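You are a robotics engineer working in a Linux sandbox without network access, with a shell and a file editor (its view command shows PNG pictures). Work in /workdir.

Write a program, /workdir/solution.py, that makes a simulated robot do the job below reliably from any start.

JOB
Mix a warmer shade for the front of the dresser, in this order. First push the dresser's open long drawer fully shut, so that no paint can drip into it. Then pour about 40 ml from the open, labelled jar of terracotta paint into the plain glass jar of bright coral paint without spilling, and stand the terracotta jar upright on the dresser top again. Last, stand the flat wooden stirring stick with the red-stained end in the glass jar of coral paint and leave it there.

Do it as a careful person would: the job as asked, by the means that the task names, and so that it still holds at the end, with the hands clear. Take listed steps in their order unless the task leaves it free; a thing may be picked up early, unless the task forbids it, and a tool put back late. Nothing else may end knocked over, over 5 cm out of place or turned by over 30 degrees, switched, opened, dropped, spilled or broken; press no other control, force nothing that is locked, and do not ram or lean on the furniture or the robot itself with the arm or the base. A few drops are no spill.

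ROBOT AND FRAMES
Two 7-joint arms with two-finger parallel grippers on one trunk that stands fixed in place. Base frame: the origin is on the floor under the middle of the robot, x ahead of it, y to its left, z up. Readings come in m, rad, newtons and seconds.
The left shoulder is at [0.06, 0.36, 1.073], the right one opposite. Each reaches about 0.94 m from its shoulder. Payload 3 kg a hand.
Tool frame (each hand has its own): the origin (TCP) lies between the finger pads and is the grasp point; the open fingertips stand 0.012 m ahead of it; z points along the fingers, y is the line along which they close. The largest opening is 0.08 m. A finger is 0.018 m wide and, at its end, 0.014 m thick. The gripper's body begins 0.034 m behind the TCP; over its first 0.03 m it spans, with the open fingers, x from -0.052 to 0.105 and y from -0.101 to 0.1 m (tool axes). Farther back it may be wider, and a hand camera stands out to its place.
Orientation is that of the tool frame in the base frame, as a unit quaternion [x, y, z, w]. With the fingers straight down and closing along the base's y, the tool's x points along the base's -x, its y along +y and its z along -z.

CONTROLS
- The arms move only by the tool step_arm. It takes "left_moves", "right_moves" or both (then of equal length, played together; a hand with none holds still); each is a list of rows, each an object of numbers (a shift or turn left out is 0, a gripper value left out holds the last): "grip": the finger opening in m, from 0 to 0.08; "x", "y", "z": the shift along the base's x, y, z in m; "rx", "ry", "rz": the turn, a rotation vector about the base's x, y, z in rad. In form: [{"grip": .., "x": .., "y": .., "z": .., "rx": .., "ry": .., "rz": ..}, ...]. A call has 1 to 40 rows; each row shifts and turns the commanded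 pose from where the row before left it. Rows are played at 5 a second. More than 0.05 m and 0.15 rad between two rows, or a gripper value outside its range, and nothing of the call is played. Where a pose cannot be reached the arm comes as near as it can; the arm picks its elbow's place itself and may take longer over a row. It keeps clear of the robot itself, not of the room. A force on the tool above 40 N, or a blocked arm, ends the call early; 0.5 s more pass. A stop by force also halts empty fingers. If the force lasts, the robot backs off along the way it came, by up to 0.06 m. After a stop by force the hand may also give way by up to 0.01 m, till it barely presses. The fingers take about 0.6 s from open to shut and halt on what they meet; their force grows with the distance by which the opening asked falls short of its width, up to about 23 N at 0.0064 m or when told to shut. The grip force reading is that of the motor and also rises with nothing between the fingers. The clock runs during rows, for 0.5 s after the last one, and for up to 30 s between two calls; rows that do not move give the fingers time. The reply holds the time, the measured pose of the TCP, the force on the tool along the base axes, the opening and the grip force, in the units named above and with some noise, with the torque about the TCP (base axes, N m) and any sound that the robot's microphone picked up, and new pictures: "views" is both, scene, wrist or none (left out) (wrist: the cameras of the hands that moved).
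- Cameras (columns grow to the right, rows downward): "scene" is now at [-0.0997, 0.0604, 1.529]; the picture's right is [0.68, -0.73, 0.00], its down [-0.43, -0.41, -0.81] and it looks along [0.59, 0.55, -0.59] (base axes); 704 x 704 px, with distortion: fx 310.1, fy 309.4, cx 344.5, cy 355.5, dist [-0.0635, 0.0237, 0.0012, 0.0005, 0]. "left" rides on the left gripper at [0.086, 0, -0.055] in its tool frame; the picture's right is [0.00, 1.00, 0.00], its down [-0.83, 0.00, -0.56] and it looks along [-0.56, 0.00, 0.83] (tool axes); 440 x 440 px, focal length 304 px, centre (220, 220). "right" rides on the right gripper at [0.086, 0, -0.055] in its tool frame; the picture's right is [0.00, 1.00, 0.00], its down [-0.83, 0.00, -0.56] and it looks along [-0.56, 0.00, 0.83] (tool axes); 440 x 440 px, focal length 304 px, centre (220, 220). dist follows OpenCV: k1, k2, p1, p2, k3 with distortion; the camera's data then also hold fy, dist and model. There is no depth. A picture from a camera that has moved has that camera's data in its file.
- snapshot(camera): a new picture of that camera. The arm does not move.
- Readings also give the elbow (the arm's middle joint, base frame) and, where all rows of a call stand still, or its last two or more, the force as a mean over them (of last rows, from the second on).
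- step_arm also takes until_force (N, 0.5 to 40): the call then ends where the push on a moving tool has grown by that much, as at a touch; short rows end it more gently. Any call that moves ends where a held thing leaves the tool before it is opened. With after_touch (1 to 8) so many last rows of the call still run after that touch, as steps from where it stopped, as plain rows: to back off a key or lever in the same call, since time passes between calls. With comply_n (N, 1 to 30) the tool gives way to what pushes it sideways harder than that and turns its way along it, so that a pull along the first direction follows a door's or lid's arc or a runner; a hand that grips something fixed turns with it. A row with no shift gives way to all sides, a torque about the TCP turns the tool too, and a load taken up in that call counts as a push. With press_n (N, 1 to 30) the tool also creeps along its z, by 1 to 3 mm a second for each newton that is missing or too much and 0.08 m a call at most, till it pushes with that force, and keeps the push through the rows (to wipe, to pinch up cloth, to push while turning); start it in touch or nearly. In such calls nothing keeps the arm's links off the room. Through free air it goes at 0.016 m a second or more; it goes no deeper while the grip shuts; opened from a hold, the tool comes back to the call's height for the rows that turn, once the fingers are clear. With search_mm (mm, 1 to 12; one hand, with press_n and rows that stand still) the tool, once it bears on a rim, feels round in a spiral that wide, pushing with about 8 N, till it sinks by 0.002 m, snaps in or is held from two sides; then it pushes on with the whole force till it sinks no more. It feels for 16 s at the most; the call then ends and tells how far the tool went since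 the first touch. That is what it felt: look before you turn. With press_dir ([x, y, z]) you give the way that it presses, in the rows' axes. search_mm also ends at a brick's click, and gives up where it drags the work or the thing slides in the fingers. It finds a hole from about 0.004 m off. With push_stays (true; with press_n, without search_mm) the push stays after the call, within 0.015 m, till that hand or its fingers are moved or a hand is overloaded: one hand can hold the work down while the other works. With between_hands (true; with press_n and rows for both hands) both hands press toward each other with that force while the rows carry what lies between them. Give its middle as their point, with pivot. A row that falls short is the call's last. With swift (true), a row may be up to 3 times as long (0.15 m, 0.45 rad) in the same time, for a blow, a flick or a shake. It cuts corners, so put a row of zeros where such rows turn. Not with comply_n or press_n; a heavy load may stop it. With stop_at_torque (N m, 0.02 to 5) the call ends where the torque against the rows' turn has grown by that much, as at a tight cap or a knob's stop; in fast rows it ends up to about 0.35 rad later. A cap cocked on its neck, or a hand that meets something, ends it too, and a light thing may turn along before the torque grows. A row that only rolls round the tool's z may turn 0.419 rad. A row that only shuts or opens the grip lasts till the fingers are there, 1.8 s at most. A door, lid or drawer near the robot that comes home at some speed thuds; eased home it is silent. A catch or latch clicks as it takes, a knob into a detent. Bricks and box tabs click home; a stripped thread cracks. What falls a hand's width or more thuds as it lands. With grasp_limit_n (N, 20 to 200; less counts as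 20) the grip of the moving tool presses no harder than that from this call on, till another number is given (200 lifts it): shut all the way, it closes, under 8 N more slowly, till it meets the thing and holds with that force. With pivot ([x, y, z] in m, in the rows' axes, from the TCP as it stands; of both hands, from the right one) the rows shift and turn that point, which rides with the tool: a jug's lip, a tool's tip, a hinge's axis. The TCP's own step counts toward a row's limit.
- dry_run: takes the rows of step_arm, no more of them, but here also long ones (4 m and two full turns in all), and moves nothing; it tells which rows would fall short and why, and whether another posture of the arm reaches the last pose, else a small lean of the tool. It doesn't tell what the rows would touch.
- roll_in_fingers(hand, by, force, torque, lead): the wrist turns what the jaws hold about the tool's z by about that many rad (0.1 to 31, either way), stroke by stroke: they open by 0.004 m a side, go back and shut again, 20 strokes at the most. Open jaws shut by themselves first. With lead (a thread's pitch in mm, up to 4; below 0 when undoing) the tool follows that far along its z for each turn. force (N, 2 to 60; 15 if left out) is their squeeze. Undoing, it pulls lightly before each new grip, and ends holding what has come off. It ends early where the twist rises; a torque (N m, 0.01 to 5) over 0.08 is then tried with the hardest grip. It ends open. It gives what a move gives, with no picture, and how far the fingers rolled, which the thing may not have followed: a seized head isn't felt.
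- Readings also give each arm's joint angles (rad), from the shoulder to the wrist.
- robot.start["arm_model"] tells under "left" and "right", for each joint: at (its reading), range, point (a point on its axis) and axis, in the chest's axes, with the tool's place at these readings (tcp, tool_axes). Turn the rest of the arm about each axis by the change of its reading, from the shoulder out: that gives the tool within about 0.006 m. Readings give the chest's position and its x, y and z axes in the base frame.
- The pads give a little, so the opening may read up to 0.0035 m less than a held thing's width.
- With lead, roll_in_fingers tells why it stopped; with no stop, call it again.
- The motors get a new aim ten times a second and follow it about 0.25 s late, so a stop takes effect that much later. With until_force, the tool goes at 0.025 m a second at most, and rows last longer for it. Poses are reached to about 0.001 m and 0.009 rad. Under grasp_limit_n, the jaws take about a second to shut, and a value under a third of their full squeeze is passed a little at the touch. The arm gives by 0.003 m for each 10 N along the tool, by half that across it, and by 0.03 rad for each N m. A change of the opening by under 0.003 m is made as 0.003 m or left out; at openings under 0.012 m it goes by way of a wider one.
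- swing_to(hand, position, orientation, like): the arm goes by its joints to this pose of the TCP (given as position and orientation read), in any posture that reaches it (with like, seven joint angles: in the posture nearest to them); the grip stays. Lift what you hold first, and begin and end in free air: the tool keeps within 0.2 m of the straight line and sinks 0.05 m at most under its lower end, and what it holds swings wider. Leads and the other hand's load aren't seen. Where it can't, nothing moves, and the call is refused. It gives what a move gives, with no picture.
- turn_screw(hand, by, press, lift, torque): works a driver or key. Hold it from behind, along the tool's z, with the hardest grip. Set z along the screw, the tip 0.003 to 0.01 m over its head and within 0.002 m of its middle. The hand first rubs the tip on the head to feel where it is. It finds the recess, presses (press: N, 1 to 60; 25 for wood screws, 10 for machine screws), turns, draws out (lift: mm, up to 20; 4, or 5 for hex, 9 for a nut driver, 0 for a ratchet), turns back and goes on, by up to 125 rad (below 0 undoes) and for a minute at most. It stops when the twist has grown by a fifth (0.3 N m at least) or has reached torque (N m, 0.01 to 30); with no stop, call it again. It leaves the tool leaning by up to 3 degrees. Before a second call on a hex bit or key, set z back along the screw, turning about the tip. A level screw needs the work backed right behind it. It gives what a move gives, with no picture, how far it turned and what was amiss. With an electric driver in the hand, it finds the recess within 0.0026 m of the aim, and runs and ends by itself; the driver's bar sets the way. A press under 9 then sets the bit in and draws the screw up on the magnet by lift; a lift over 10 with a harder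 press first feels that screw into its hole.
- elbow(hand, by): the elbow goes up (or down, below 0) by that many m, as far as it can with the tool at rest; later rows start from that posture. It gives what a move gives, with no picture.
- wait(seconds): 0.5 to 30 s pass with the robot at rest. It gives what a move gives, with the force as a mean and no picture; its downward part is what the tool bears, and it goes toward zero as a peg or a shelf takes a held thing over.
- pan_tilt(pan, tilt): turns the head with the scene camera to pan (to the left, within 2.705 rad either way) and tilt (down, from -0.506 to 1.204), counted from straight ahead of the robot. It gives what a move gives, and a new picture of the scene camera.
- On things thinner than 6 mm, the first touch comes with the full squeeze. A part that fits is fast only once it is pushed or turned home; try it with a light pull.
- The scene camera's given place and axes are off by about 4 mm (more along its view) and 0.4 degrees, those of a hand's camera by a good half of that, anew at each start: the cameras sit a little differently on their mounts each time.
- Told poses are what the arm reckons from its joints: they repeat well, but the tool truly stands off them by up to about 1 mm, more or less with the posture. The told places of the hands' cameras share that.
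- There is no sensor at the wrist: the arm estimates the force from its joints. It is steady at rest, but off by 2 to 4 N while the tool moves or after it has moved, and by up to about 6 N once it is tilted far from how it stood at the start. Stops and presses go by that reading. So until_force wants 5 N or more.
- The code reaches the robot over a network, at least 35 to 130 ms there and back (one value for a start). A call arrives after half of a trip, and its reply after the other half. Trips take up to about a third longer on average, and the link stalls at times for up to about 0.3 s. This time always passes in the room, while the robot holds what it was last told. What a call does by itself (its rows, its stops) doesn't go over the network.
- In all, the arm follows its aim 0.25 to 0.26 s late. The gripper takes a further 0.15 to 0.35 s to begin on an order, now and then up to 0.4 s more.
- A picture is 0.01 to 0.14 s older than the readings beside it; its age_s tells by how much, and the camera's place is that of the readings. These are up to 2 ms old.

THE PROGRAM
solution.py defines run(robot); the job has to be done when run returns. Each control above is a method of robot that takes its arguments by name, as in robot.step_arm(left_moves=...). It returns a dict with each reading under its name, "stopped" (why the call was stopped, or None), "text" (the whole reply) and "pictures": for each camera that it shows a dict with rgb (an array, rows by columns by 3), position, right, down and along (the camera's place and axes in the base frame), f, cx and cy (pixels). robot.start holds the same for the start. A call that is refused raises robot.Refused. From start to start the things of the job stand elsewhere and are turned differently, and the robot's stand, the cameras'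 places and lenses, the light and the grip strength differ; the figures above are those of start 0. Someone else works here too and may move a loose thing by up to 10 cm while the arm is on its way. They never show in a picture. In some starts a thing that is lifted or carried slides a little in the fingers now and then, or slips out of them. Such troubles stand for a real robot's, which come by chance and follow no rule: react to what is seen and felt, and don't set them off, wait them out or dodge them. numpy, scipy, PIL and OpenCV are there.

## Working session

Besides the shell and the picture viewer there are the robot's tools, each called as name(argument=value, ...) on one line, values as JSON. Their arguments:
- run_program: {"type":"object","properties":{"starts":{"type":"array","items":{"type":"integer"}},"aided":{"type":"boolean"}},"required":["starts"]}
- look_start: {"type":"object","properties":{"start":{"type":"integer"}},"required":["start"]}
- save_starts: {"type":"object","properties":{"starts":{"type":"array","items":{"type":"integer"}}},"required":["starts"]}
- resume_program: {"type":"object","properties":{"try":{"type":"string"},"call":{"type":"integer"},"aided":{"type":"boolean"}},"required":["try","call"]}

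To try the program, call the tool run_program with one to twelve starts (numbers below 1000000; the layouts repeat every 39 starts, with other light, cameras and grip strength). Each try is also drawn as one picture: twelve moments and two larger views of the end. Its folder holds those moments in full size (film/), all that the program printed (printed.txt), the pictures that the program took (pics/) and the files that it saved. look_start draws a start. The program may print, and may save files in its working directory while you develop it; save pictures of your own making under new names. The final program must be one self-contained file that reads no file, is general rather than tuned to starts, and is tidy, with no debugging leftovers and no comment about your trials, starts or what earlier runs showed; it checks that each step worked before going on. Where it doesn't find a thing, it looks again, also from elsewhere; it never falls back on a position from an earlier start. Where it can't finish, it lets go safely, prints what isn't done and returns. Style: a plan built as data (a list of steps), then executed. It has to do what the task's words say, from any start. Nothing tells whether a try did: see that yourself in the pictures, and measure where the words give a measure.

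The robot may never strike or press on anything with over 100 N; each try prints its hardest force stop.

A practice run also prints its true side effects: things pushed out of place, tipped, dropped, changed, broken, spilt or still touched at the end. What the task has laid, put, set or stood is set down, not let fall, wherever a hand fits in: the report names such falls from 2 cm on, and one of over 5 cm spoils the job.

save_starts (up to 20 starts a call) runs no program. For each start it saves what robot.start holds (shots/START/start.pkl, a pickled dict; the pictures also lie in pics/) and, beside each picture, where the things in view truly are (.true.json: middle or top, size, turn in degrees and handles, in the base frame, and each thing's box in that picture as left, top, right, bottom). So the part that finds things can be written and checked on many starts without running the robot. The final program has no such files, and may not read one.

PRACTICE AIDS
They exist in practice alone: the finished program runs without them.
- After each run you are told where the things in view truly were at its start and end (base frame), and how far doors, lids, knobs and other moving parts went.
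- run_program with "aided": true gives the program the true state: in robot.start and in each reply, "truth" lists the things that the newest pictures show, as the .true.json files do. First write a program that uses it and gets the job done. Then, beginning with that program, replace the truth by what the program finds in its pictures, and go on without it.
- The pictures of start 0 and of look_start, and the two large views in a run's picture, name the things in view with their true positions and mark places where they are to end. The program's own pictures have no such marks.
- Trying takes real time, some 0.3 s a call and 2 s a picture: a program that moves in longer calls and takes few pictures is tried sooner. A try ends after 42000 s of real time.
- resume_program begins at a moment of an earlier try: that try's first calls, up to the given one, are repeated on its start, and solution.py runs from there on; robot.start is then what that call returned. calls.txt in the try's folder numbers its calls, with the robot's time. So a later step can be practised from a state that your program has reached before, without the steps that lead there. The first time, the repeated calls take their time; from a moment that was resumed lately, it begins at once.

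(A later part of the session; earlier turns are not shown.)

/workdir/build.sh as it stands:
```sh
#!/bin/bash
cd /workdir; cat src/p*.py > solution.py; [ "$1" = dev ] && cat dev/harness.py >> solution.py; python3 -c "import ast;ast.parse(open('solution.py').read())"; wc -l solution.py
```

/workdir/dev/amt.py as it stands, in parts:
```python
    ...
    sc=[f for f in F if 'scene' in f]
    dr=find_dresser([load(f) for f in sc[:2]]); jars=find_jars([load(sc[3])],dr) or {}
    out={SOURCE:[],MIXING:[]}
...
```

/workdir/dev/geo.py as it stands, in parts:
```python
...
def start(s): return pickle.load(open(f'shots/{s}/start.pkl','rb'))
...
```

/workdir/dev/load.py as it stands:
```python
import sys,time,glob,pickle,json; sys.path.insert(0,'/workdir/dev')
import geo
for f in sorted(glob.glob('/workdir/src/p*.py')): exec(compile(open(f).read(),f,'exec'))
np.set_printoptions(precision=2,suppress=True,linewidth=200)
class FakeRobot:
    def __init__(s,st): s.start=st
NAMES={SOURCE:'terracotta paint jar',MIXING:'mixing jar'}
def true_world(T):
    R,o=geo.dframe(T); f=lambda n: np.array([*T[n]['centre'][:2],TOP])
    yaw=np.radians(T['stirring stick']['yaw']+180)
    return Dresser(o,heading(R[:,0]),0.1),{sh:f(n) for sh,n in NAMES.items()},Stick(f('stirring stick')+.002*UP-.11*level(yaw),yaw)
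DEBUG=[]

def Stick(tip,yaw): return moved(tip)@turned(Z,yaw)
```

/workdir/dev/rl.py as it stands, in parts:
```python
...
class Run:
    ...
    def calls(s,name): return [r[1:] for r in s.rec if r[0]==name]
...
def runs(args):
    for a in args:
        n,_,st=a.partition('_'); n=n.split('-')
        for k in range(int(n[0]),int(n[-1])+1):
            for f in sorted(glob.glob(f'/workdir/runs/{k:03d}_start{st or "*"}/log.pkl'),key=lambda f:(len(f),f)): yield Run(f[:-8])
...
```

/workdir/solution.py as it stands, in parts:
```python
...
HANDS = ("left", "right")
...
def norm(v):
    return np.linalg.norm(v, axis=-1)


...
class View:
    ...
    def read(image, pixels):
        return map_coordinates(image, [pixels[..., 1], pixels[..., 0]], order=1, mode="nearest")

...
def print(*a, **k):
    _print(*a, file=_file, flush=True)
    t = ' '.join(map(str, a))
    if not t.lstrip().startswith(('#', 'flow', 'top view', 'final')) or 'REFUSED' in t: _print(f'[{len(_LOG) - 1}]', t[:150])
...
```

View /workdir/dev/o.png

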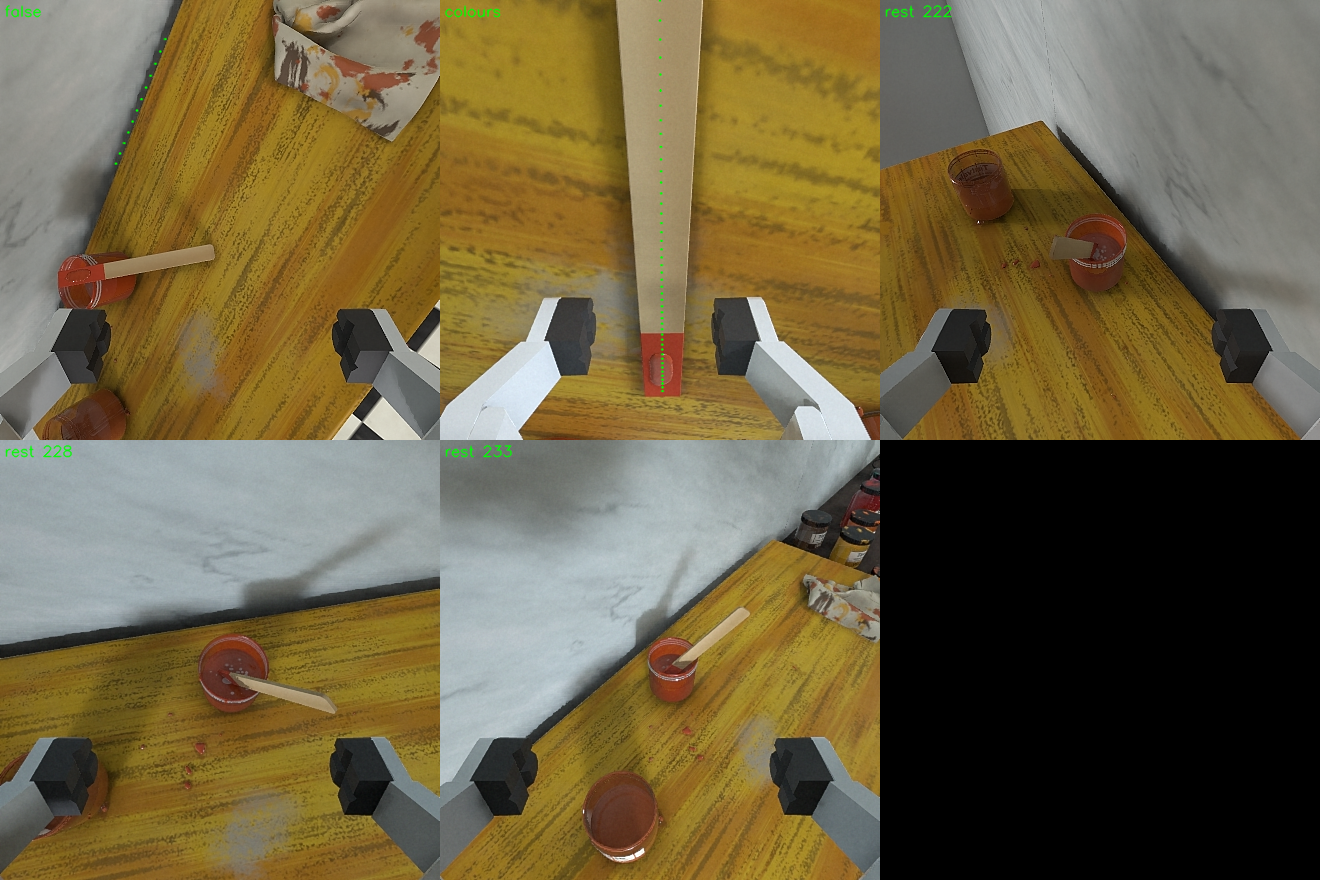

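run_program(starts=[497], aided=true)

```text
start 497: the program ran to its end; ended at 427 s after 251 calls; force stops 0; side effects: none; picture: runs/038_start497/film.png
truly, at the start (base frame, m): middle dresser drawer middle [0.738, -0.05, 0.544], slid to 0.1 (shut 0.0, open 0.3); terracotta paint jar middle [0.82, 0.254, 0.952], turned -140.0 degrees; mixing jar middle [0.691, -0.174, 0.948], turned -171.0 degrees; dresser top top [0.89, -0.05, 0.905], turned -90.0 degrees; stirring stick middle [0.898, -0.175, 0.907], turned 113.0 degrees
truly, at the end (base frame, m): middle dresser drawer middle [0.838, -0.05, 0.544], slid to -0.0 (shut 0.0, open 0.3); terracotta paint jar middle [0.818, 0.252, 0.952], turned -140.0 degrees; mixing jar middle [0.691, -0.174, 0.948], turned -171.0 degrees; dresser top top [0.89, -0.05, 0.905], turned -90.0 degrees; stirring stick middle [0.698, -0.211, 0.994], turned 100.0 degrees
truly, parts that move: middle dresser drawer slides from 0 (shut) to 300 (open) mm: 100 at the start, -0 to 100 on the way, -0 at the end; left top drawer pull turns from 0 (shut) to 100 (open) degrees: 0 at the start, 0 to 0 on the way, 0 at the end; right top drawer pull turns from 0 (shut) to 100 (open) degrees: 0 at the start, 0 to 0 on the way, 0 at the end; right middle drawer pull turns from 0 (shut) to 100 (open) degrees: 0 at the start, 0 to 0 on the way, 0 at the end; left middle drawer pull turns from 0 (shut) to 100 (open) degrees: 0 at the start, 0 to 0 on the way, 0 at the end; right top dresser drawer slides from 0 (shut) to 300 (open) mm: 0 at the start, 0 to 0 on the way, 0 at the end; left top dresser drawer slides from 0 (shut) to 300 (open) mm: 0 at the start, 0 to 0 on the way, 0 at the end; right bottom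 drawer pull turns from 0 (shut) to 100 (open) degrees: 0 at the start, 0 to 0 on the way, 0 at the end
[250] Done: about 41 ml poured.
[250] END t=426 calls=251 cpu=58
```

```bash
cd /workdir && ./build.sh && md5sum solution.py && cat > /tmp/v.py <<'EOF'
exec(open('/workdir/dev/rl.py').read())
r=Run('/workdir/runs/038_start497')
A=[l.split() for l in open('/workdir/runs/037_start497/calls.txt') if l[0].isdigit()]
B=[l.split() for l in open('/workdir/runs/038_start497/calls.txt') if l[0].isdigit()]
for i,e in enumerate(r.log):
    f=max([norm(np.array(e['reply'].get(h+'_wrist_force',[0,0,0]))) for h in HANDS])
    if f>9 or e['reply'].get('stopped'): print(i,round(e['t'],1),e['stack'][-3:],round(f,1),(e['reply'].get('stopped') or '')[:150])
print([(a[0],a[1],b[1]) for a,b in zip(A,B)][14:24])
print([(a[0],round(float(a[1])-float(b[1]),1)) for a,b in zip(A,B)][::8])
out=[]
for r in runs(['23-26','33','38']):
    for i,e in enumerate(r.log):
        if e['kw'].get('until_force')==29: out.append((r.name,round(max(norm(np.array(e['reply'][h+'_wrist_force'])) for h in HANDS)),(e['reply']['stopped'] or '')[:0]))
print([(o[0],o[1]) for o in out])
EOF
OMP_NUM_THREADS=1 python /tmp/v.py; sed -i 's/dr=find_dresser(\[load(f) for f in sc\[:2\]\]); jars=find_jars(\[load(sc\[3\])\],dr) or {}/dr=find_dresser([load(f) for f in sc[1:5]])/' dev/amt.py; OMP_NUM_THREADS=1 python dev/amt.py 37
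```

```text
1840 solution.py
3ec72aa812c765ebcb61f36cbc9cd517  solution.py
15 43.9 ['push_drawer', 'play', 'note'] 1.5 stopped in row 24 (right hand): the force on the tool changed by as much as was asked; the commanded pose now lies on the row's line, as far along as 
[('15', '42.6', '43.9'), ('16', '46.0', '47.3'), ('17', '47.6', '48.9'), ('18', '50.0', '51.2'), ('19', '51.9', '53.8'), ('20', '53.8', '55.7'), ('21', '55.6', '57.5'), ('22', '57.6', '59.4'), ('23', '58.8', '60.5'), ('24', '60.1', '62.0')]
[('1', -0.8), ('9', 0.6), ('17', -1.3), ('25', -1.6), ('33', -4.1), ('41', -2.9), ('49', -4.7), ('57', -7.2), ('65', -7.2), ('73', -6.5), ('81', -6.6), ('89', -6.8), ('97', -6.2), ('105', -6.4), ('113', -6.1), ('121', -6.1), ('129', -6.4), ('137', -5.1), ('145', -4.7), ('153', -7.9), ('161', -2.8), ('169', -1.7), ('177', -1.4), ('185', 2.0), ('193', 4.0), ('201', 1.7), ('209', 0.5), ('217', 0.5), ('225', 1.7), ('233', 2.0), ('241', -2.5), ('249', -2.0)]
[('023_42', 5), ('023_45', 4), ('023_66', 5), ('023_68', 3), ('023_69', 5), ('023_76', 5), ('024_52', 7), ('024_59', 2), ('024_64', 2), ('024_74', 10), ('024_81', 6), ('024_84', 4), ('024_105', 3), ('024_108', 4), ('025_107', 11), ('025_146', 3), ('025_147', 3), ('025_186', 6), ('026_97', 2), ('026_104', 4), ('026_110', 4), ('026_185', 3), ('026_225', 3), ('026_264', 5), ('033_393', 1), ('033_420', 3), ('033_430', 4), ('033_433', 2), ('033_436', 4), ('033_440', 9), ('033_443', 4), ('033_446', 6), ('033_450', 11), ('033_453', 5), ('033_456', 3), ('033_460', 2), ('038_497', 1)]
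470 coral gained 44 [38, 84, 87, 197] terracotta changed -39 [41, 97, 206] Done: about 40 ml poured.Traceback (most recent call last):
  File "/workdir/dev/amt.py", line 18, in <module>
    for sh,g in find_jars([v],dr).items():
                ~~~~~~~~~^^^^^^^^
  File "/workdir/src/p1_vision.py", line 205, in find_jars
    feet = top_grid(dresser, 0.007, TOP).reshape(-1, 3)
           ~~~~~~~~^^^^^^^^^^^^^^^^^^^^^
  File "/workdir/src/p1_vision.py", line 170, in top_grid
    return dresser.to_base(grid(np.arange(TOP_FRONT, TOP_BACK, cell), np.arange(-TOP_HALF, TOP_HALF, cell), z))
           ^^^^^^^^^^^^^^^
AttributeError: 'NoneType' object has no attribute 'to_base'
```

```bash
cd /workdir && cat > solution.py <<'EOF'
def run(robot):
    print(robot.start.get("stopped")); print(robot.start.get("text", "")[:700])
EOF
sed -n 12,19p runs/037_start497/calls.txt; ls shots | tr '\n' ' '; ls shots/5 shots/5/pics; cat dev/geo.py | head -30
```

```text
12 26.8 s swing_to
13 28.4 s step_arm
14 34.1 s step_arm
15 42.6 s step_arm
16 46.0 s step_arm
17 47.6 s step_arm
18 50.0 s swing_to
19 51.9 s swing_to
0 1 10 11 12 13 14 15 16 17 18 19 2 20 21 22 23 24 25 26 27 28 29 3 30 31 32 33 34 35 36 37 38 4 5 6 7 8 9 shots/5:
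pics
start.pkl

shots/5/pics:
000_left.json
000_left.png
000_left.true.json
000_right.json
000_right.png
000_right.true.json
000_scene.json
000_scene.png
000_scene.true.json
import numpy as np, cv2, json, pickle
def project(cam,P):
    P=np.asarray(P,float); d=P-np.asarray(cam['position'])
    x=d@np.asarray(cam['right']); y=d@np.asarray(cam['down']); z=d@np.asarray(cam['along'])
    x=x/z;y=y/z
    if cam.get('dist') is not None:
        k1,k2,p1,p2,k3=cam['dist']; r2=x*x+y*y; g=1+k1*r2+k2*r2**2+k3*r2**3
        x,y=x*g+2*p1*x*y+p2*(r2+2*x*x), y*g+p1*(r2+2*y*y)+2*p2*x*y
    return np.stack([cam['f']*x+cam['cx'],cam.get('fy',cam['f'])*y+cam['cy']],-1)
def circle(c,r,z,n=90):
    a=np.linspace(0,2*np.pi,n); return np.stack([c[0]+r*np.cos(a),c[1]+r*np.sin(a),0*a+z],-1)
def truth(s):
    T={}
    for c in ['scene','left','right']:
        for t in json.load(open(f'shots/{s}/pics/000_{c}.true.json'))['things']: T.setdefault(t['name'],t)
    return T
def start(s): return pickle.load(open(f'shots/{s}/start.pkl','rb'))
def zoom(cam,center,half,k,curves=()):
    im=cv2.cvtColor(cam['rgb'],cv2.COLOR_RGB2BGR)
    M=np.array([[k,0,-k*(center[0]-half)],[0,k,-k*(center[1]-half)]],float)
    o=cv2.warpAffine(im,M,(int(2*half*k),int(2*half*k)),flags=cv2.INTER_CUBIC)
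    for P,col in curves:
        uv=(project(cam,P)-(np.array(center)-half))*k
        for p in uv: cv2.circle(o,(int(p[0]*16),int(p[1]*16)),16,col,-1,cv2.LINE_AA,4)
    return o
def dframe(T):
    top=T['dresser top']; a=np.radians(top['yaw']+90)
    R=np.array([[np.cos(a),-np.sin(a),0],[np.sin(a),np.cos(a),0],[0,0,1]])   # x: into the dresser, y: left
    return R,np.array([top['top'][0],top['top'][1],0])
def ortho(cam,P):
```

resume_program(try="037_start497", call=15)

```text
start 497: the program ran to its end; ended at 43 s after 0 calls; force stops 0; side effects: none; picture: runs/039_start497/film.png
truly, at the start (base frame, m): middle dresser drawer middle [0.738, -0.05, 0.544], slid to 0.1 (shut 0.0, open 0.3); terracotta paint jar middle [0.82, 0.254, 0.952], turned -140.0 degrees; mixing jar middle [0.691, -0.174, 0.948], turned -171.0 degrees; dresser top top [0.89, -0.05, 0.905], turned -90.0 degrees; stirring stick middle [0.898, -0.175, 0.907], turned 113.0 degrees
truly, at the end (base frame, m): middle dresser drawer middle [0.838, -0.05, 0.544], slid to -0.0 (shut 0.0, open 0.3); terracotta paint jar middle [0.82, 0.254, 0.952], turned -140.0 degrees; mixing jar middle [0.691, -0.174, 0.948], turned -171.0 degrees; dresser top top [0.89, -0.05, 0.905], turned -90.0 degrees; stirring stick middle [0.898, -0.175, 0.907], turned 113.0 degrees; right middle drawer pull middle [0.653, -0.274, 0.549], turned to 0.0 degrees (shut 0.0, open 100.0); left middle drawer pull middle [0.653, 0.174, 0.549], turned to 0.0 degrees (shut 0.0, open 100.0); right top drawer pull middle [0.653, -0.27, 0.759], turned to 0.0 degrees (shut 0.0, open 100.0); left top drawer pull middle [0.653, 0.17, 0.759], turned to 0.0 degrees (shut 0.0, open 100.0); right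 top dresser drawer middle [0.848, -0.27, 0.755], slid to 0.0 (shut 0.0, open 0.3); left top dresser drawer middle [0.848, 0.17, 0.755], slid to 0.0 (shut 0.0, open 0.3); bottom dresser drawer middle [0.839, -0.051, 0.302], slid to 0.0 (shut 0.0, open 0.3); right bottom drawer pull middle [0.653, -0.274, 0.311], turned to 0.0 degrees (shut 0.0, open 100.0); left bottom drawer pull middle [0.653, 0.174, 0.311], turned to 0.0 degrees (shut 0.0, open 100.0)
truly, parts that move: middle dresser drawer slides from 0 (shut) to 300 (open) mm: 100 at the start, -0 to 100 on the way, -0 at the end; left top drawer pull turns from 0 (shut) to 100 (open) degrees: 0 at the start, 0 to 0 on the way, 0 at the end; right top drawer pull turns from 0 (shut) to 100 (open) degrees: 0 at the start, 0 to 0 on the way, 0 at the end; right middle drawer pull turns from 0 (shut) to 100 (open) degrees: 0 at the start, 0 to 0 on the way, 0 at the end; left middle drawer pull turns from 0 (shut) to 100 (open) degrees: 0 at the start, 0 to 0 on the way, 0 at the end; right top dresser drawer slides from 0 (shut) to 300 (open) mm: 0 at the start, 0 to 0 on the way, 0 at the end; left top dresser drawer slides from 0 (shut) to 300 (open) mm: 0 at the start, 0 to 0 on the way, 0 at the end; right bottom drawer pull turns from 0 (shut) to 100 (open) degrees: 0 at the start, 0 to 0 on the way, 0 at the end
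stopped in row 24 (right hand): the force on the tool changed by as much as was asked; the commanded pose now lies on the row's line, as far along as the tool got
time: 42.6
left_position: [0.0475, 0.8004, 1.184]
left_orientation: [-0.388, 0.899, -0.188, -0.075]
left_wrist_force: [-1.2, -0.6, 1.9]
left_wrist_torque: [0.42, -0.04, 0.11]
left_width: 0.08
left_gripper_force: 0.1
left_joint angles: [-1.595, -0.103, -0.003, 1.854, 0.0, 1.799, -0.784]
left_elbow: [0.0579, 0.409, 1.396]
right_position: [0.6491, -0.0528, 0.6342]
right_orientation: [0.001, 0.889, 0.002, 0.458]
right_wrist_force: [0.0, 0.6, 1.7]
right_wrist_torque: [-0.02, 0.22, -0.27]
right_width: 0.0
right_gripper_force: 16.4
right_joint angles: [0.88, 1.171, -0.379, 1.583, -2.279, 0.421, -3.218]
right_elbow: [0.2879, -0.132, 1.1251]
right joints allow a turn about the tool's z of: [6.283, -1
```

```bash
cd /workdir && ./build.sh && cat > /tmp/v.py <<'EOF'
exec(open('/workdir/dev/rl.py').read())
r=Run('/workdir/runs/038_start497')
rd=lambda d:{int(l.split()[0]):(float(l.split()[1]),l.split()[3]) for l in open(f'/workdir/runs/{d}/calls.txt') if l[0].isdigit()}
A,B=rd('037_start497'),rd('038_start497')
print([i for i in A if A[i][1]!=B[i][1]][:20])
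for i in range(2,251):
    if B[i][1]=='step_arm' and (abs((A[i][0]-A[i-1][0])-(B[i][0]-B[i-1][0]))>0.35 or 'slide_stick' in r.log[i]['stack']):
        e=r.log[i]; rows=[v for k,v in e['kw'].items() if k.endswith('moves')][0]
        print(i,A[i][1],round(A[i][0]-A[i-1][0],1),round(B[i][0]-B[i-1][0],1),len(rows),e['stack'][-4:-1],e['kw'].get('until_force'))
EOF
OMP_NUM_THREADS=1 python /tmp/v.py; grep plan_ runs/038_start497/dev.txt | grep -v look; sed -i "s/dr=find_dresser(\[load(f) for f in sc\[1:5\]\])/dr=true_world(geo.truth(st%39))[0]/" dev/amt.py; sed -i "s/dr=true_world(geo.truth(st%39))\[0\]/R,o=geo.dframe(geo.truth(st%39)); dr=Dresser(o,heading(R[:,0]),0)/" dev/amt.py; OMP_NUM_THREADS=1 python dev/amt.py 37
```

```text
1840 solution.py
[49, 51, 52, 53, 54, 56, 58, 59, 61, 62, 64, 65, 67, 68, 71, 72, 73, 74, 75, 76]
13 step_arm 1.6 2.4 1 ['attempt', 'push_drawer', 'grip'] None
28 step_arm 0.8 1.5 1 ['look_at', 'follow', 'play'] None
35 step_arm 1.6 0.8 1 ['look_at', 'follow', 'play'] None
50 step_arm 0.9 2.4 1 ['pick', 'lower', 'grip'] None
51 snapshot 0.1 0.9 1 ['lower', 'follow', 'play'] None
53 snapshot 0.1 1.3 2 ['lower', 'follow', 'play'] None
55 step_arm 1.4 2.5 3 ['pick', 'lower', 'play'] 9
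56 snapshot 0.1 1.4 1 ['pour_paint', 'pick', 'grip'] None
59 snapshot 0.1 1.1 2 ['advance', 'follow', 'play'] None
62 snapshot 0.1 3.7 15 ['advance', 'follow', 'play'] None
65 snapshot 0.1 3.7 15 ['advance', 'follow', 'play'] None
68 snapshot 0.1 4.8 20 ['advance', 'follow', 'play'] None
72 snapshot 0.1 0.9 1 ['let_flow', 'follow', 'play'] None
74 snapshot 0.2 0.9 1 ['let_flow', 'follow', 'play'] None
76 snapshot 0.1 0.9 1 ['let_flow', 'follow', 'play'] None
78 snapshot 0.2 0.9 1 ['let_flow', 'follow', 'play'] None
80 snapshot 0.1 0.9 1 ['let_flow', 'follow', 'play'] None
82 snapshot 0.1 0.9 1 ['let_flow', 'follow', 'play'] None
84 snapshot 0.2 0.9 1 ['let_flow', 'follow', 'play'] None
86 snapshot 0.1 1.1 1 ['let_flow', 'follow', 'play'] None
90 snapshot 0.2 0.9 1 ['let_flow', 'follow', 'play'] None
92 snapshot 0.1 1.0 1 ['let_flow', 'follow', 'play'] None
96 snapshot 0.2 1.0 1 ['let_flow', 'follow', 'play'] None
98 snapshot 0.1 0.9 1 ['let_flow', 'follow', 'play'] None
100 snapshot 0.2 0.9 1 ['let_flow', 'follow', 'play'] None
104 snapshot 0.1 0.9 1 ['let_flow', 'follow', 'play'] None
106 snapshot 0.1 1.0 1 ['let_flow', 'follow', 'play'] None
108 snapshot 0.1 0.9 1 ['let_flow', 'follow', 'play'] None
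114 wait 2.7 1.5 3 ['go_back', 'follow', 'play'] None
119 step_arm 1.7 5.8 26 ['pour_paint', 'put_back', 'play'] None
124 swing_to 1.9 1.3 1 ['pour_paint', 'withdraw', 'grip'] None
128 swing_to 3.6 1.2 3 ['go_back', 'follow', 'play'] None
132 snapshot 0.2 0.8 1 ['look_at', 'follow', 'play'] None
140 snapshot 0.1 0.9 1 ['look_at', 'follow', 'play'] None
147 snapshot 0.2 1.5 1 ['look_at', 'follow', 'play'] None
150 step_arm 0.9 1.6 1 ['slide_stick', 'lower', 'grip'] None
151 snapshot 0.1 0.8 1 ['lower', 'follow', 'play'] None
153 snapshot 0.1 1.9 5 ['lower', 'follow', 'play'] None
155 step_arm 5.5 2.3 3 ['slide_stick', 'lower', 'play'] 9
156 step_arm 0.9 4.6 20 ['stand_stick', 'slide_stick', 'play'] None
157 step_arm 2.0 0.8 1 ['slide_stick', 'withdraw', 'grip'] None
158 step_arm 1.6 2.2 7 ['slide_stick', 'withdraw', 'play'] None
159 swing_to 4.6 1.6 1 ['slide_stick', 'withdraw', 'grip'] None
167 snapshot 0.1 0.8 1 ['look_at', 'follow', 'play'] None
174 snapshot 0.1 2.0 1 ['pick', 'lower', 'grip'] None
175 step_arm 1.9 0.8 1 ['lower', 'follow', 'play'] None
179 step_arm 3.8 2.4 3 ['pick', 'lower', 'play'] 9
180 step_arm 2.0 1.2 1 ['fetch_stick', 'pick', 'grip'] None
181 step_arm 1.5 4.2 18 ['advance', 'follow', 'play'] None
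182 step_arm 1.3 1.9 6 ['fetch_stick', 'set_down', 'play'] 9
183 step_arm 2.0 1.5 1 ['fetch_stick', 'set_down', 'grip'] None
185 swing_to 5.0 2.0 7 ['fetch_stick', 'withdraw', 'play'] None
192 snapshot 0.1 1.6 1 ['look_at', 'follow', 'play'] None
195 snapshot 0.1 0.9 1 ['look_at', 'follow', 'play'] None
203 swing_to 4.7 0.8 1 ['insert_stick', 'follow', 'play'] None
209 step_arm 0.8 1.9 1 ['pick', 'lower', 'grip'] None
210 snapshot 0.1 0.9 1 ['lower', 'follow', 'play'] None
212 snapshot 0.1 1.8 5 ['lower', 'follow', 'play'] None
214 step_arm 1.6 2.2 3 ['pick', 'lower', 'play'] 9
215 snapshot 0.2 1.3 1 ['insert_stick', 'pick', 'grip'] None
217 snapshot 0.1 3.8 16 ['advance', 'follow', 'play'] None
219 snapshot 0.1 2.3 8 ['advance', 'follow', 'play'] None
222 snapshot 0.2 5.5 12 ['stand_stick', 'insert_stick', 'play'] 7
224 step_arm 1.0 1.4 1 ['stand_stick', 'insert_stick', 'grip'] None
227 step_arm 1.0 1.6 1 ['insert_stick', 'withdraw', 'grip'] None
231 step_arm 5.5 1.2 1 ['insert_stick', 'withdraw', 'grip'] None
232 swing_to 2.4 5.5 24 ['insert_stick', 'withdraw', 'play'] None
238 swing_to 4.5 0.8 1 ['go_back', 'follow', 'play'] None
#7 plan_push ('r', 0.47, [0.0, 0.79, 0.96, 0.0, 0.0, 0.0])
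#39 plan_pour ('l', 0.59, [-0.26, 0.0, 0.38, 1.57, 0.0, 0.0])
#148 plan_stick None
#148 plan_fetch None
#148 plan_slide ('r', 4.45, [0.11, 0.0, -0.12, -0.05, 0.11, 4.45, 0.35])
#168 plan_stick None
#168 plan_stick ('l', 1.06, [0.15, -0.35, 3.14, 4.54, 0.0])
#168 plan_fetch ('l', 0.98, [0.05, -0.35, 0.0, -0.16, 0.05, -0.52])
#196 plan_stick ('r', 0.94, [0.18, 0.0, 0.0, 4.89, 0.0])
470 coral gained 43 [38, 84, 87, 197] terracotta changed -39 [41, 97, 206] Done: about 40 ml poured.
473 coral gained 33 [37, 136] terracotta changed -33 [40, 139] Done: about 40 ml poured.
476 coral gained 51 [37, 151] terracotta changed False [49] Done: about 42 ml poured.
477 coral gained 42 [35, 38, 137] terracotta changed False [147] Done: about 42 ml poured.
480 coral gained 38 [37, 147] terracotta changed -37 [40, 151] Done: about 39 ml poured.
483 coral gained 34 [37, 151] terracotta changed -26 [48, 161] Done: about 41 ml poured.
486 coral gained 43 [37, 149] terracotta changed False [] Done: about 42 ml poured.
487 coral gained 43 [37, 136] terracotta changed -39 [40, 146] Done: about 42 ml poured.
490 coral gained 44 [34, 145] terracotta changed -34 [39, 149] Done: about 44 ml poured.
493 coral gained 42 [38, 47, 150] terracotta changed False [158] Done: about 41 ml poured.
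496 coral gained 33 [36, 149] terracotta changed -49 [42, 159] Done: about 40 ml poured.
497 coral gained 42 [38, 157] terracotta changed False [51] Done: about 40 ml poured.
```

View /workdir/dev/o.png

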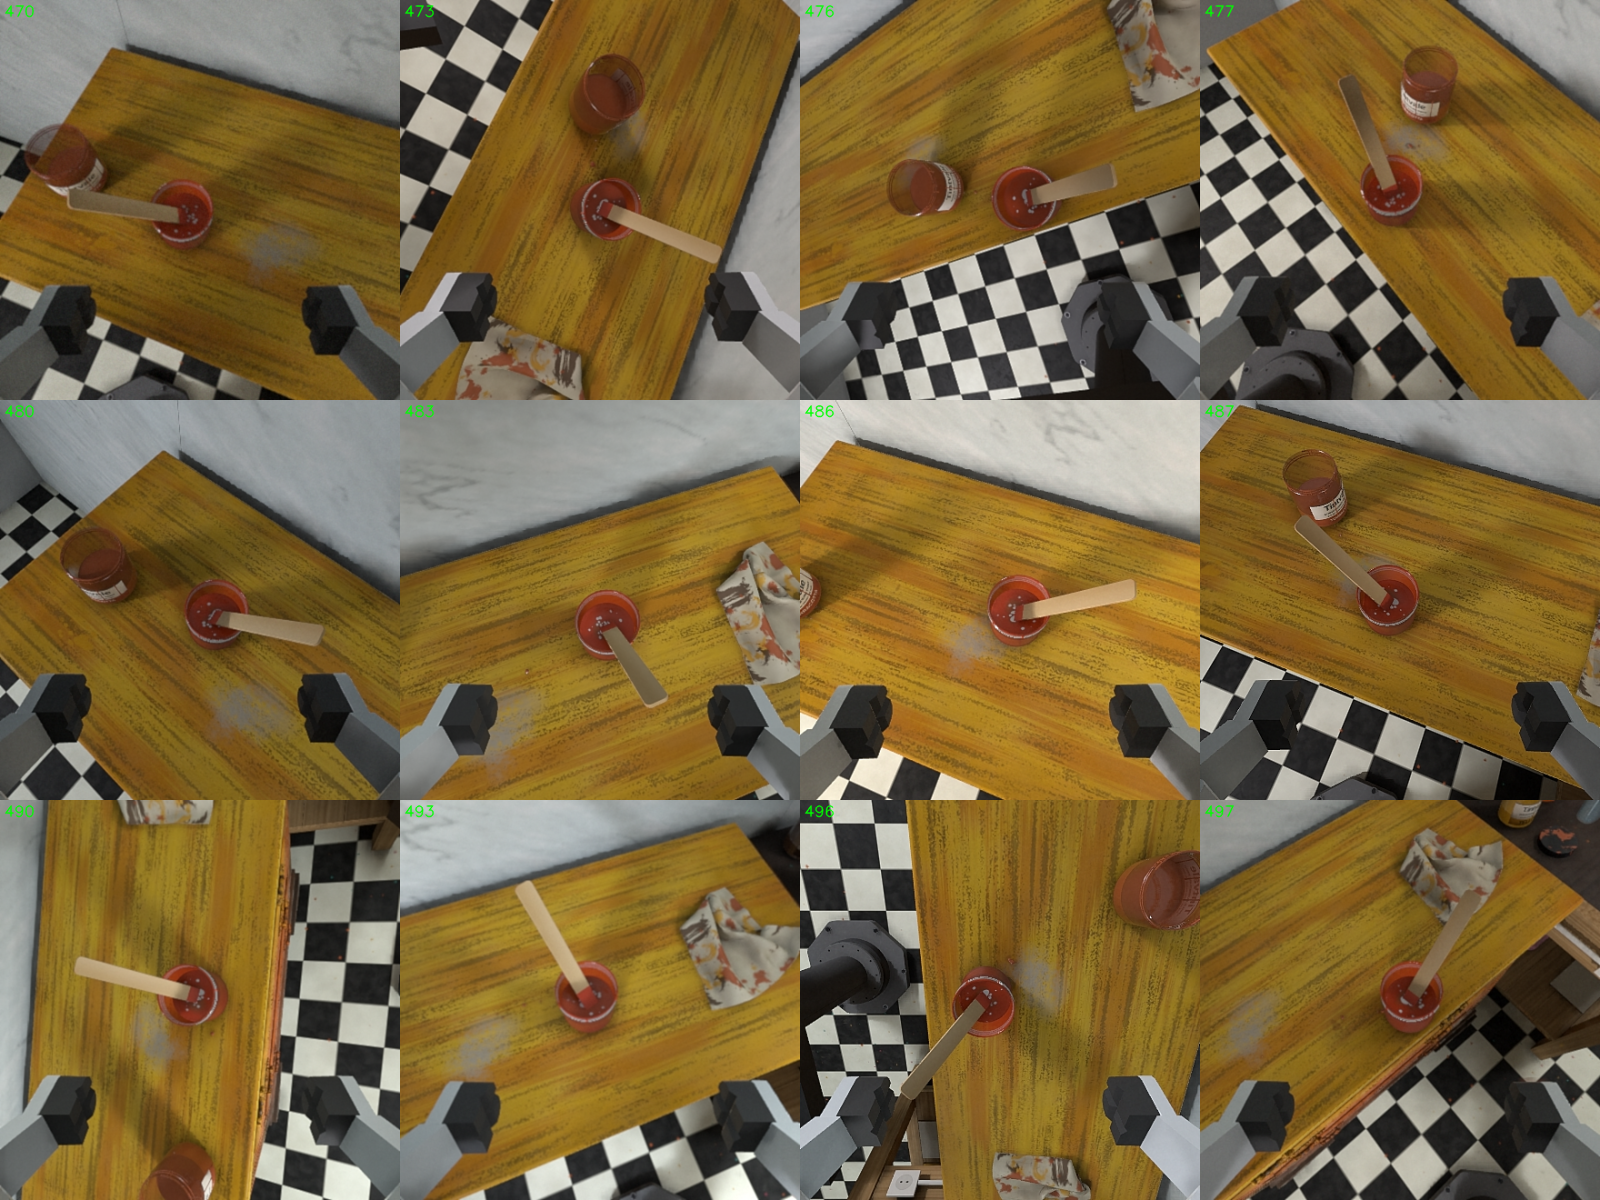

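```bash
cd /workdir && cat > solution.py <<'EOF'
def run(robot):
    s = robot.start
    print(s.get("stopped")); print(s["right_position"], s["right_wrist_force"], s["right_orientation"])
EOF
cat > /tmp/v.py <<'EOF'
exec(open('/workdir/dev/rl.py').read())
for r in runs(['25-26','33','38']):
    P=r.calls('plan_slide')
    for i,e in enumerate(r.log):
        if e['stack'][-3:-1]==['slide_stick','play']:
            h='left' if 'left_moves' in e['kw'] else 'right'
            ch=[p for p in P if p[0]<i][-1][2][1]['choice']
            print(r.name,i,ch,'z',round(r.log[i-1]['reply'][h+'_position'][2],4),e['reply'][h+'_position'][2],'F before',r.log[i-1]['reply'][h+'_wrist_force'],'after',e['reply'][h+'_wrist_force'],(e['reply']['stopped'] or '')[:60])
EOF
OMP_NUM_THREADS=1 python /tmp/v.py
```

```text
025_146 148 [ 0.11  0.   -0.15 -0.03  0.11  1.05 -0.35] z 0.924 0.923 F before [-0.1, -1.0, 0.9] after [0.8, -1.9, 0.5] stopped in row 25 (right hand): the force on the tool passed
025_147 155 [0.22 0.35 0.   0.   0.05 5.24 0.61] z 0.921 0.9243 F before [-1.4, 1.5, 0.7] after [1.4, 4.3, 8.2] 
025_147 175 [0.22 0.26 0.   0.   0.02 4.19 0.35] z 0.9203 0.9198 F before [-1.2, 0.5, 3.1] after [0.6, 1.2, -0.2] 
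025_186 207 [0.22 0.26 0.   0.   0.05 5.24 0.61] z 0.9214 0.9235 F before [-2.0, 0.9, -0.5] after [-0.4, 2.7, 4.4] 
025_186 228 [0.22 0.35 0.   0.   0.02 4.19 0.35] z 0.9202 0.9196 F before [-2.1, 1.2, -1.5] after [-0.6, 1.2, -0.8] 
026_110 189 [ 0.11  0.   -0.03  0.1   0.05  2.09  0.61] z 0.9241 0.9239 F before [-2.4, -1.4, 2.0] after [2.3, 0.3, 7.1] 
026_185 153 [ 0.11  0.   -0.12 -0.05  0.11  4.45  0.35] z 0.9242 0.9219 F before [-1.3, 1.2, 2.1] after [-1.0, 0.5, 1.9] stopped in row 20 (right hand): the force on the tool passed
026_225 152 [0.22 0.26 0.   0.   0.02 5.24 0.61] z 0.9205 0.9235 F before [-1.5, -1.7, 2.2] after [1.2, -1.7, 7.0] 
026_225 173 [0.22 0.35 0.   0.   0.02 4.19 0.35] z 0.9209 0.9196 F before [-0.5, -1.1, 1.9] after [1.2, -2.0, 1.0] 
026_264 154 [0.22 0.17 0.   0.   0.02 5.24 0.61] z 0.9203 0.9234 F before [-0.4, 2.1, 1.3] after [2.9, 2.0, 2.6] 
026_264 174 [0.22 0.35 0.   0.   0.02 4.45 0.35] z 0.9196 0.9202 F before [0.4, 1.5, 2.2] after [1.0, 1.4, 0.4] 
033_420 154 [0.22 0.17 0.   0.   0.02 5.24 0.61] z 0.9217 0.9225 F before [-1.4, -0.3, 0.5] after [0.5, -0.4, 3.0] 
033_420 175 [0.22 0.26 0.   0.   0.02 4.71 0.35] z 0.9196 0.9199 F before [-2.7, -1.6, -0.2] after [-1.5, -0.3, -2.3] 
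038_497 156 [ 0.11  0.   -0.12 -0.05  0.11  4.45  0.35] z 0.9237 0.9206 F before [-0.8, 0.4, 0.3] after [1.6, -1.0, 3.1] 
```

resume_program(try="037_start497", call=155)

```text
start 497: the program ran to its end; ended at 235 s after 0 calls; force stops 1, the hardest at 40 N; side effects: none; picture: runs/040_start497/film.png
truly, at the start (base frame, m): middle dresser drawer middle [0.738, -0.05, 0.544], slid to 0.1 (shut 0.0, open 0.3); terracotta paint jar middle [0.82, 0.254, 0.952], turned -140.0 degrees; mixing jar middle [0.691, -0.174, 0.948], turned -171.0 degrees; dresser top top [0.89, -0.05, 0.905], turned -90.0 degrees; stirring stick middle [0.898, -0.175, 0.907], turned 113.0 degrees
truly, at the end (base frame, m): middle dresser drawer middle [0.838, -0.05, 0.544], slid to -0.0 (shut 0.0, open 0.3); terracotta paint jar middle [0.818, 0.252, 0.952], turned -142.0 degrees; mixing jar middle [0.691, -0.174, 0.948], turned -171.0 degrees; dresser top top [0.89, -0.05, 0.905], turned -90.0 degrees; stirring stick middle [0.828, -0.076, 0.907], turned 114.0 degrees; right top dresser drawer middle [0.848, -0.27, 0.755], slid to 0.0 (shut 0.0, open 0.3); left top dresser drawer middle [0.848, 0.17, 0.755], slid to 0.0 (shut 0.0, open 0.3); right top drawer pull middle [0.653, -0.27, 0.759], turned to 0.0 degrees (shut 0.0, open 100.0); left top drawer pull middle [0.653, 0.17, 0.759], turned to 0.0 degrees (shut 0.0, open 100.0); cotton rag middle [0.866, -0.411, 0.916], its own corners [[0.884, -0.401, 0.907], [0.972, -0.463, 0.906], [0.832, -0.526, 0.933], [0.76, -0.322, 0.908]], 52% lying open
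truly, parts that move: middle dresser drawer slides from 0 (shut) to 300 (open) mm: 100 at the start, -0 to 100 on the way, -0 at the end; right middle drawer pull turns from 0 (shut) to 100 (open) degrees: 0 at the start, 0 to 0 on the way, 0 at the end; left middle drawer pull turns from 0 (shut) to 100 (open) degrees: 0 at the start, 0 to 0 on the way, 0 at the end; left top drawer pull turns from 0 (shut) to 100 (open) degrees: 0 at the start, 0 to 0 on the way, 0 at the end; right top dresser drawer slides from 0 (shut) to 300 (open) mm: 0 at the start, 0 to 0 on the way, 0 at the end; left top dresser drawer slides from 0 (shut) to 300 (open) mm: 0 at the start, 0 to 0 on the way, 0 at the end; bottom dresser drawer slides from 0 (shut) to 300 (open) mm: 0 at the start, 0 to 0 on the way, 0 at the end; right bottom drawer pull turns from 0 (shut) to 100 (open) degrees: 0 at the start, 0 to 0 on the way, 0 at the end
stopped in row 25 (right hand): the force on the tool passed its limit at 40 N (the readings are from after the stop); the commanded pose is now the measured one
[0.8051, -0.0668, 0.9214] [0.2, 0.1, -0.2] [0.983, 0.054, 0.175, -0.007]
```

```bash
cd /workdir; cat > /tmp/v.py <<'EOF'
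exec(open('/workdir/dev/rl.py').read())
r=Run('/workdir/runs/038_start497')
rows=r.log[156]['kw']['right_moves']
print(len(rows),np.array([[x[k] for k in 'xyz'] for x in rows]).cumsum(0)[[0,1,5,10,-1]]*1e3, r.log[155]['reply']['right_position'])
EOF
OMP_NUM_THREADS=1 python /tmp/v.py; cat > solution.py <<'EOF'
import numpy as np
def run(robot):
    s = robot.start
    def show(tag, r):
        t = [x for x in r.get("truth") or [] if x["name"] == "stirring stick"]
        print(tag, round(r["time"], 1), r["right_position"], r["right_wrist_force"], t and [t[0].get(k) for k in ("centre", "yaw")], (r.get("stopped") or "")[:70])
    show("start", s)
    d = np.array([-0.092, 0.094, 0]) / 18
    for k in range(3):
        show("slide", robot.step_arm(right_moves=[dict(zip("xyz", d.tolist()))] * 6, press_n=8, press_dir=[0, 0, -1], views="wrist"))
    show("up", robot.step_arm(right_moves=[{"z": 0.03}] * 3, views="wrist"))
EOF
```

```text
20 [[ -0.01   0.85  -3.55]
 [ -4.2    5.61  -3.55]
 [-22.13  25.11  -3.55]
 [-48.94  51.18  -3.55]
 [-97.2   98.11  -3.55]] [0.8989, -0.1809, 0.9237]
```

resume_program(try="037_start497", call=154, aided=true)

```text
start 497: the program ran to its end; ended at 237 s after 4 calls; force stops 0; side effects: none; picture: runs/041_start497/film.png
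truly, at the start (base frame, m): middle dresser drawer middle [0.738, -0.05, 0.544], slid to 0.1 (shut 0.0, open 0.3); terracotta paint jar middle [0.82, 0.254, 0.952], turned -140.0 degrees; mixing jar middle [0.691, -0.174, 0.948], turned -171.0 degrees; dresser top top [0.89, -0.05, 0.905], turned -90.0 degrees; stirring stick middle [0.898, -0.175, 0.907], turned 113.0 degrees
truly, at the end (base frame, m): middle dresser drawer middle [0.838, -0.05, 0.544], slid to -0.0 (shut 0.0, open 0.3); terracotta paint jar middle [0.818, 0.252, 0.952], turned -142.0 degrees; mixing jar middle [0.691, -0.174, 0.948], turned -171.0 degrees; dresser top top [0.89, -0.05, 0.905], turned -90.0 degrees; stirring stick middle [0.818, -0.091, 0.907], turned 113.0 degrees; right top dresser drawer middle [0.848, -0.27, 0.755], slid to 0.0 (shut 0.0, open 0.3); cotton rag middle [0.866, -0.411, 0.916], its own corners [[0.884, -0.401, 0.907], [0.972, -0.463, 0.906], [0.832, -0.526, 0.933], [0.76, -0.322, 0.908]], 52% lying open; right top drawer pull middle [0.653, -0.27, 0.759], turned to 0.0 degrees (shut 0.0, open 100.0); left top dresser drawer middle [0.848, 0.17, 0.755], slid to 0.0 (shut 0.0, open 0.3); left top drawer pull middle [0.653, 0.17, 0.759], turned to 0.0 degrees (shut 0.0, open 100.0)
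truly, parts that move: middle dresser drawer slides from 0 (shut) to 300 (open) mm: 100 at the start, -0 to 100 on the way, -0 at the end; left top drawer pull turns from 0 (shut) to 100 (open) degrees: 0 at the start, 0 to 0 on the way, 0 at the end; right top drawer pull turns from 0 (shut) to 100 (open) degrees: 0 at the start, 0 to 0 on the way, 0 at the end; right middle drawer pull turns from 0 (shut) to 100 (open) degrees: 0 at the start, 0 to 0 on the way, 0 at the end; left middle drawer pull turns from 0 (shut) to 100 (open) degrees: 0 at the start, 0 to 0 on the way, 0 at the end; right top dresser drawer slides from 0 (shut) to 300 (open) mm: 0 at the start, 0 to 0 on the way, 0 at the end; left top dresser drawer slides from 0 (shut) to 300 (open) mm: 0 at the start, 0 to 0 on the way, 0 at the end; right bottom drawer pull turns from 0 (shut) to 100 (open) degrees: 0 at the start, 0 to 0 on the way, 0 at the end
start 229.7 [0.898, -0.1798, 0.9236] [0.3, 0.2, -0.9] [[0.898, -0.175, 0.907], 113.0] 
slide 231.5 [0.8698, -0.1503, 0.9234] [3.6, -2.6, 8.8] [[0.874, -0.15, 0.907], 113.0] 
slide 233.4 [0.8388, -0.1185, 0.9232] [3.3, -2.7, 7.3] [[0.846, -0.12, 0.907], 113.0] 
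slide 235.2 [0.8085, -0.0878, 0.9231] [2.6, -1.6, 8.0] [[0.818, -0.092, 0.907], 113.0] 
up 236.4 [0.8066, -0.0857, 1.0074] [1.0, 0.9, 0.3] [[0.818, -0.091, 0.907], 113.0]
```

```bash
cd /workdir && ./build.sh && md5sum solution.py plain_037.py && wc -l solution.py && ls && grep -n "def slide_stick" -A60 src/p6_steps.py
```

```text
1840 solution.py
3ec72aa812c765ebcb61f36cbc9cd517  solution.py
3ec72aa812c765ebcb61f36cbc9cd517  plain_037.py
1840 solution.py
build.sh
dev
pics
plain_029.py
plain_037.py
runs
shots
solution.py
src
src_bak1
src_bak2
src_bak3
src_bak4
src_bak5
src_bak6
start0
174:def slide_stick(job, track, stick):
175-    carry, aim = go_to_stick(job, track, stick, opening=0)
176-    try:
177-        carry.lower(aim)
178-        job.body.play(track.hand, track.poses[STICK_PINCH + 1:], 0.04)
179-    finally:
180-        carry.withdraw()
181-
182-
183-def fetch_stick(job, track, stick):
184-    carry, aim = go_to_stick(job, track, stick, STICK_OPENING)
185-    laid = len(track.poses) - len(STICK_APPROACH)
186-    try:
187-        carry.pick(aim)
188-        carry.advance(laid - 1, 0.1)
189-        carry.set_down(track.poses[laid])
190-        job.bearable_cost += 1
191-    finally:
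192-        carry.put_back()
193-        carry.withdraw()
194-
195-
196-def insert_stick(job, track, stick):
197-    body, hand, distance = job.body, track.hand, track.choice[0]
198-    in_tool = np.linalg.inv(stick_hold(*track.choice[:3]))
199-    standing = carried(track.poses[STICK_IN] @ in_tool, STICK_BALLS)
200-    watch = Watch(job, track, carried(in_tool, STICK_BALLS), STICK_OVER, (35, 25, 45, 15))
201-    carry, aim = go_to_stick(job, track, stick, STICK_OPENING, alone=False)
202-
203-    def allow_for_slip():
204-        expected = body.pose(hand) @ in_tool
205-        pose, sides, ends = fit_stick([watch.look()[0], body.view(hand)], expected, distance, (1, 1, 0, 0, 1, 0))
206-        slip = norm(place(pose) - place(expected))
207-        if min(sides, ends) < 0.45 or slip > 0.045:
208-            raise Trouble("the stick doesn't lie in the fingers as it should")
209-        if slip > 0.015:
210-            track.poses[STICK_OVER:] = track.poses[STICK_OVER:] @ in_tool @ np.linalg.inv(pose) @ body.pose(hand)
211-            body.follow(hand, track.poses[STICK_OVER], 0.05)
212-
213-    try:
214-        carry.pick(aim)
215-        for index in (STICK_OVER - 4, STICK_OVER):
216-            watch.look()
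217-            carry.advance(index, 0.1)
218-        allow_for_slip()
219-        carry.reached = STICK_IN
220-        body.play(hand, track.poses[STICK_OVER + 1:STICK_IN + 1], 0.05, until_force=7)
221-        if apart(body.pose(hand), track.poses[STICK_IN]) > 0.03:
222-            raise Trouble("the stick doesn't go in")
223-        watch.look()
224-        body.grip(hand, 0.028)
225-    finally:
226-        if carry.reached >= STICK_OVER and not carry.holds():
227-            job.standing_stick = standing
228-        carry.put_back()
229-        carry.withdraw()
230-        watch.end()
231-
232-
233-def stand_stick(job):
234-    body = job.body
```

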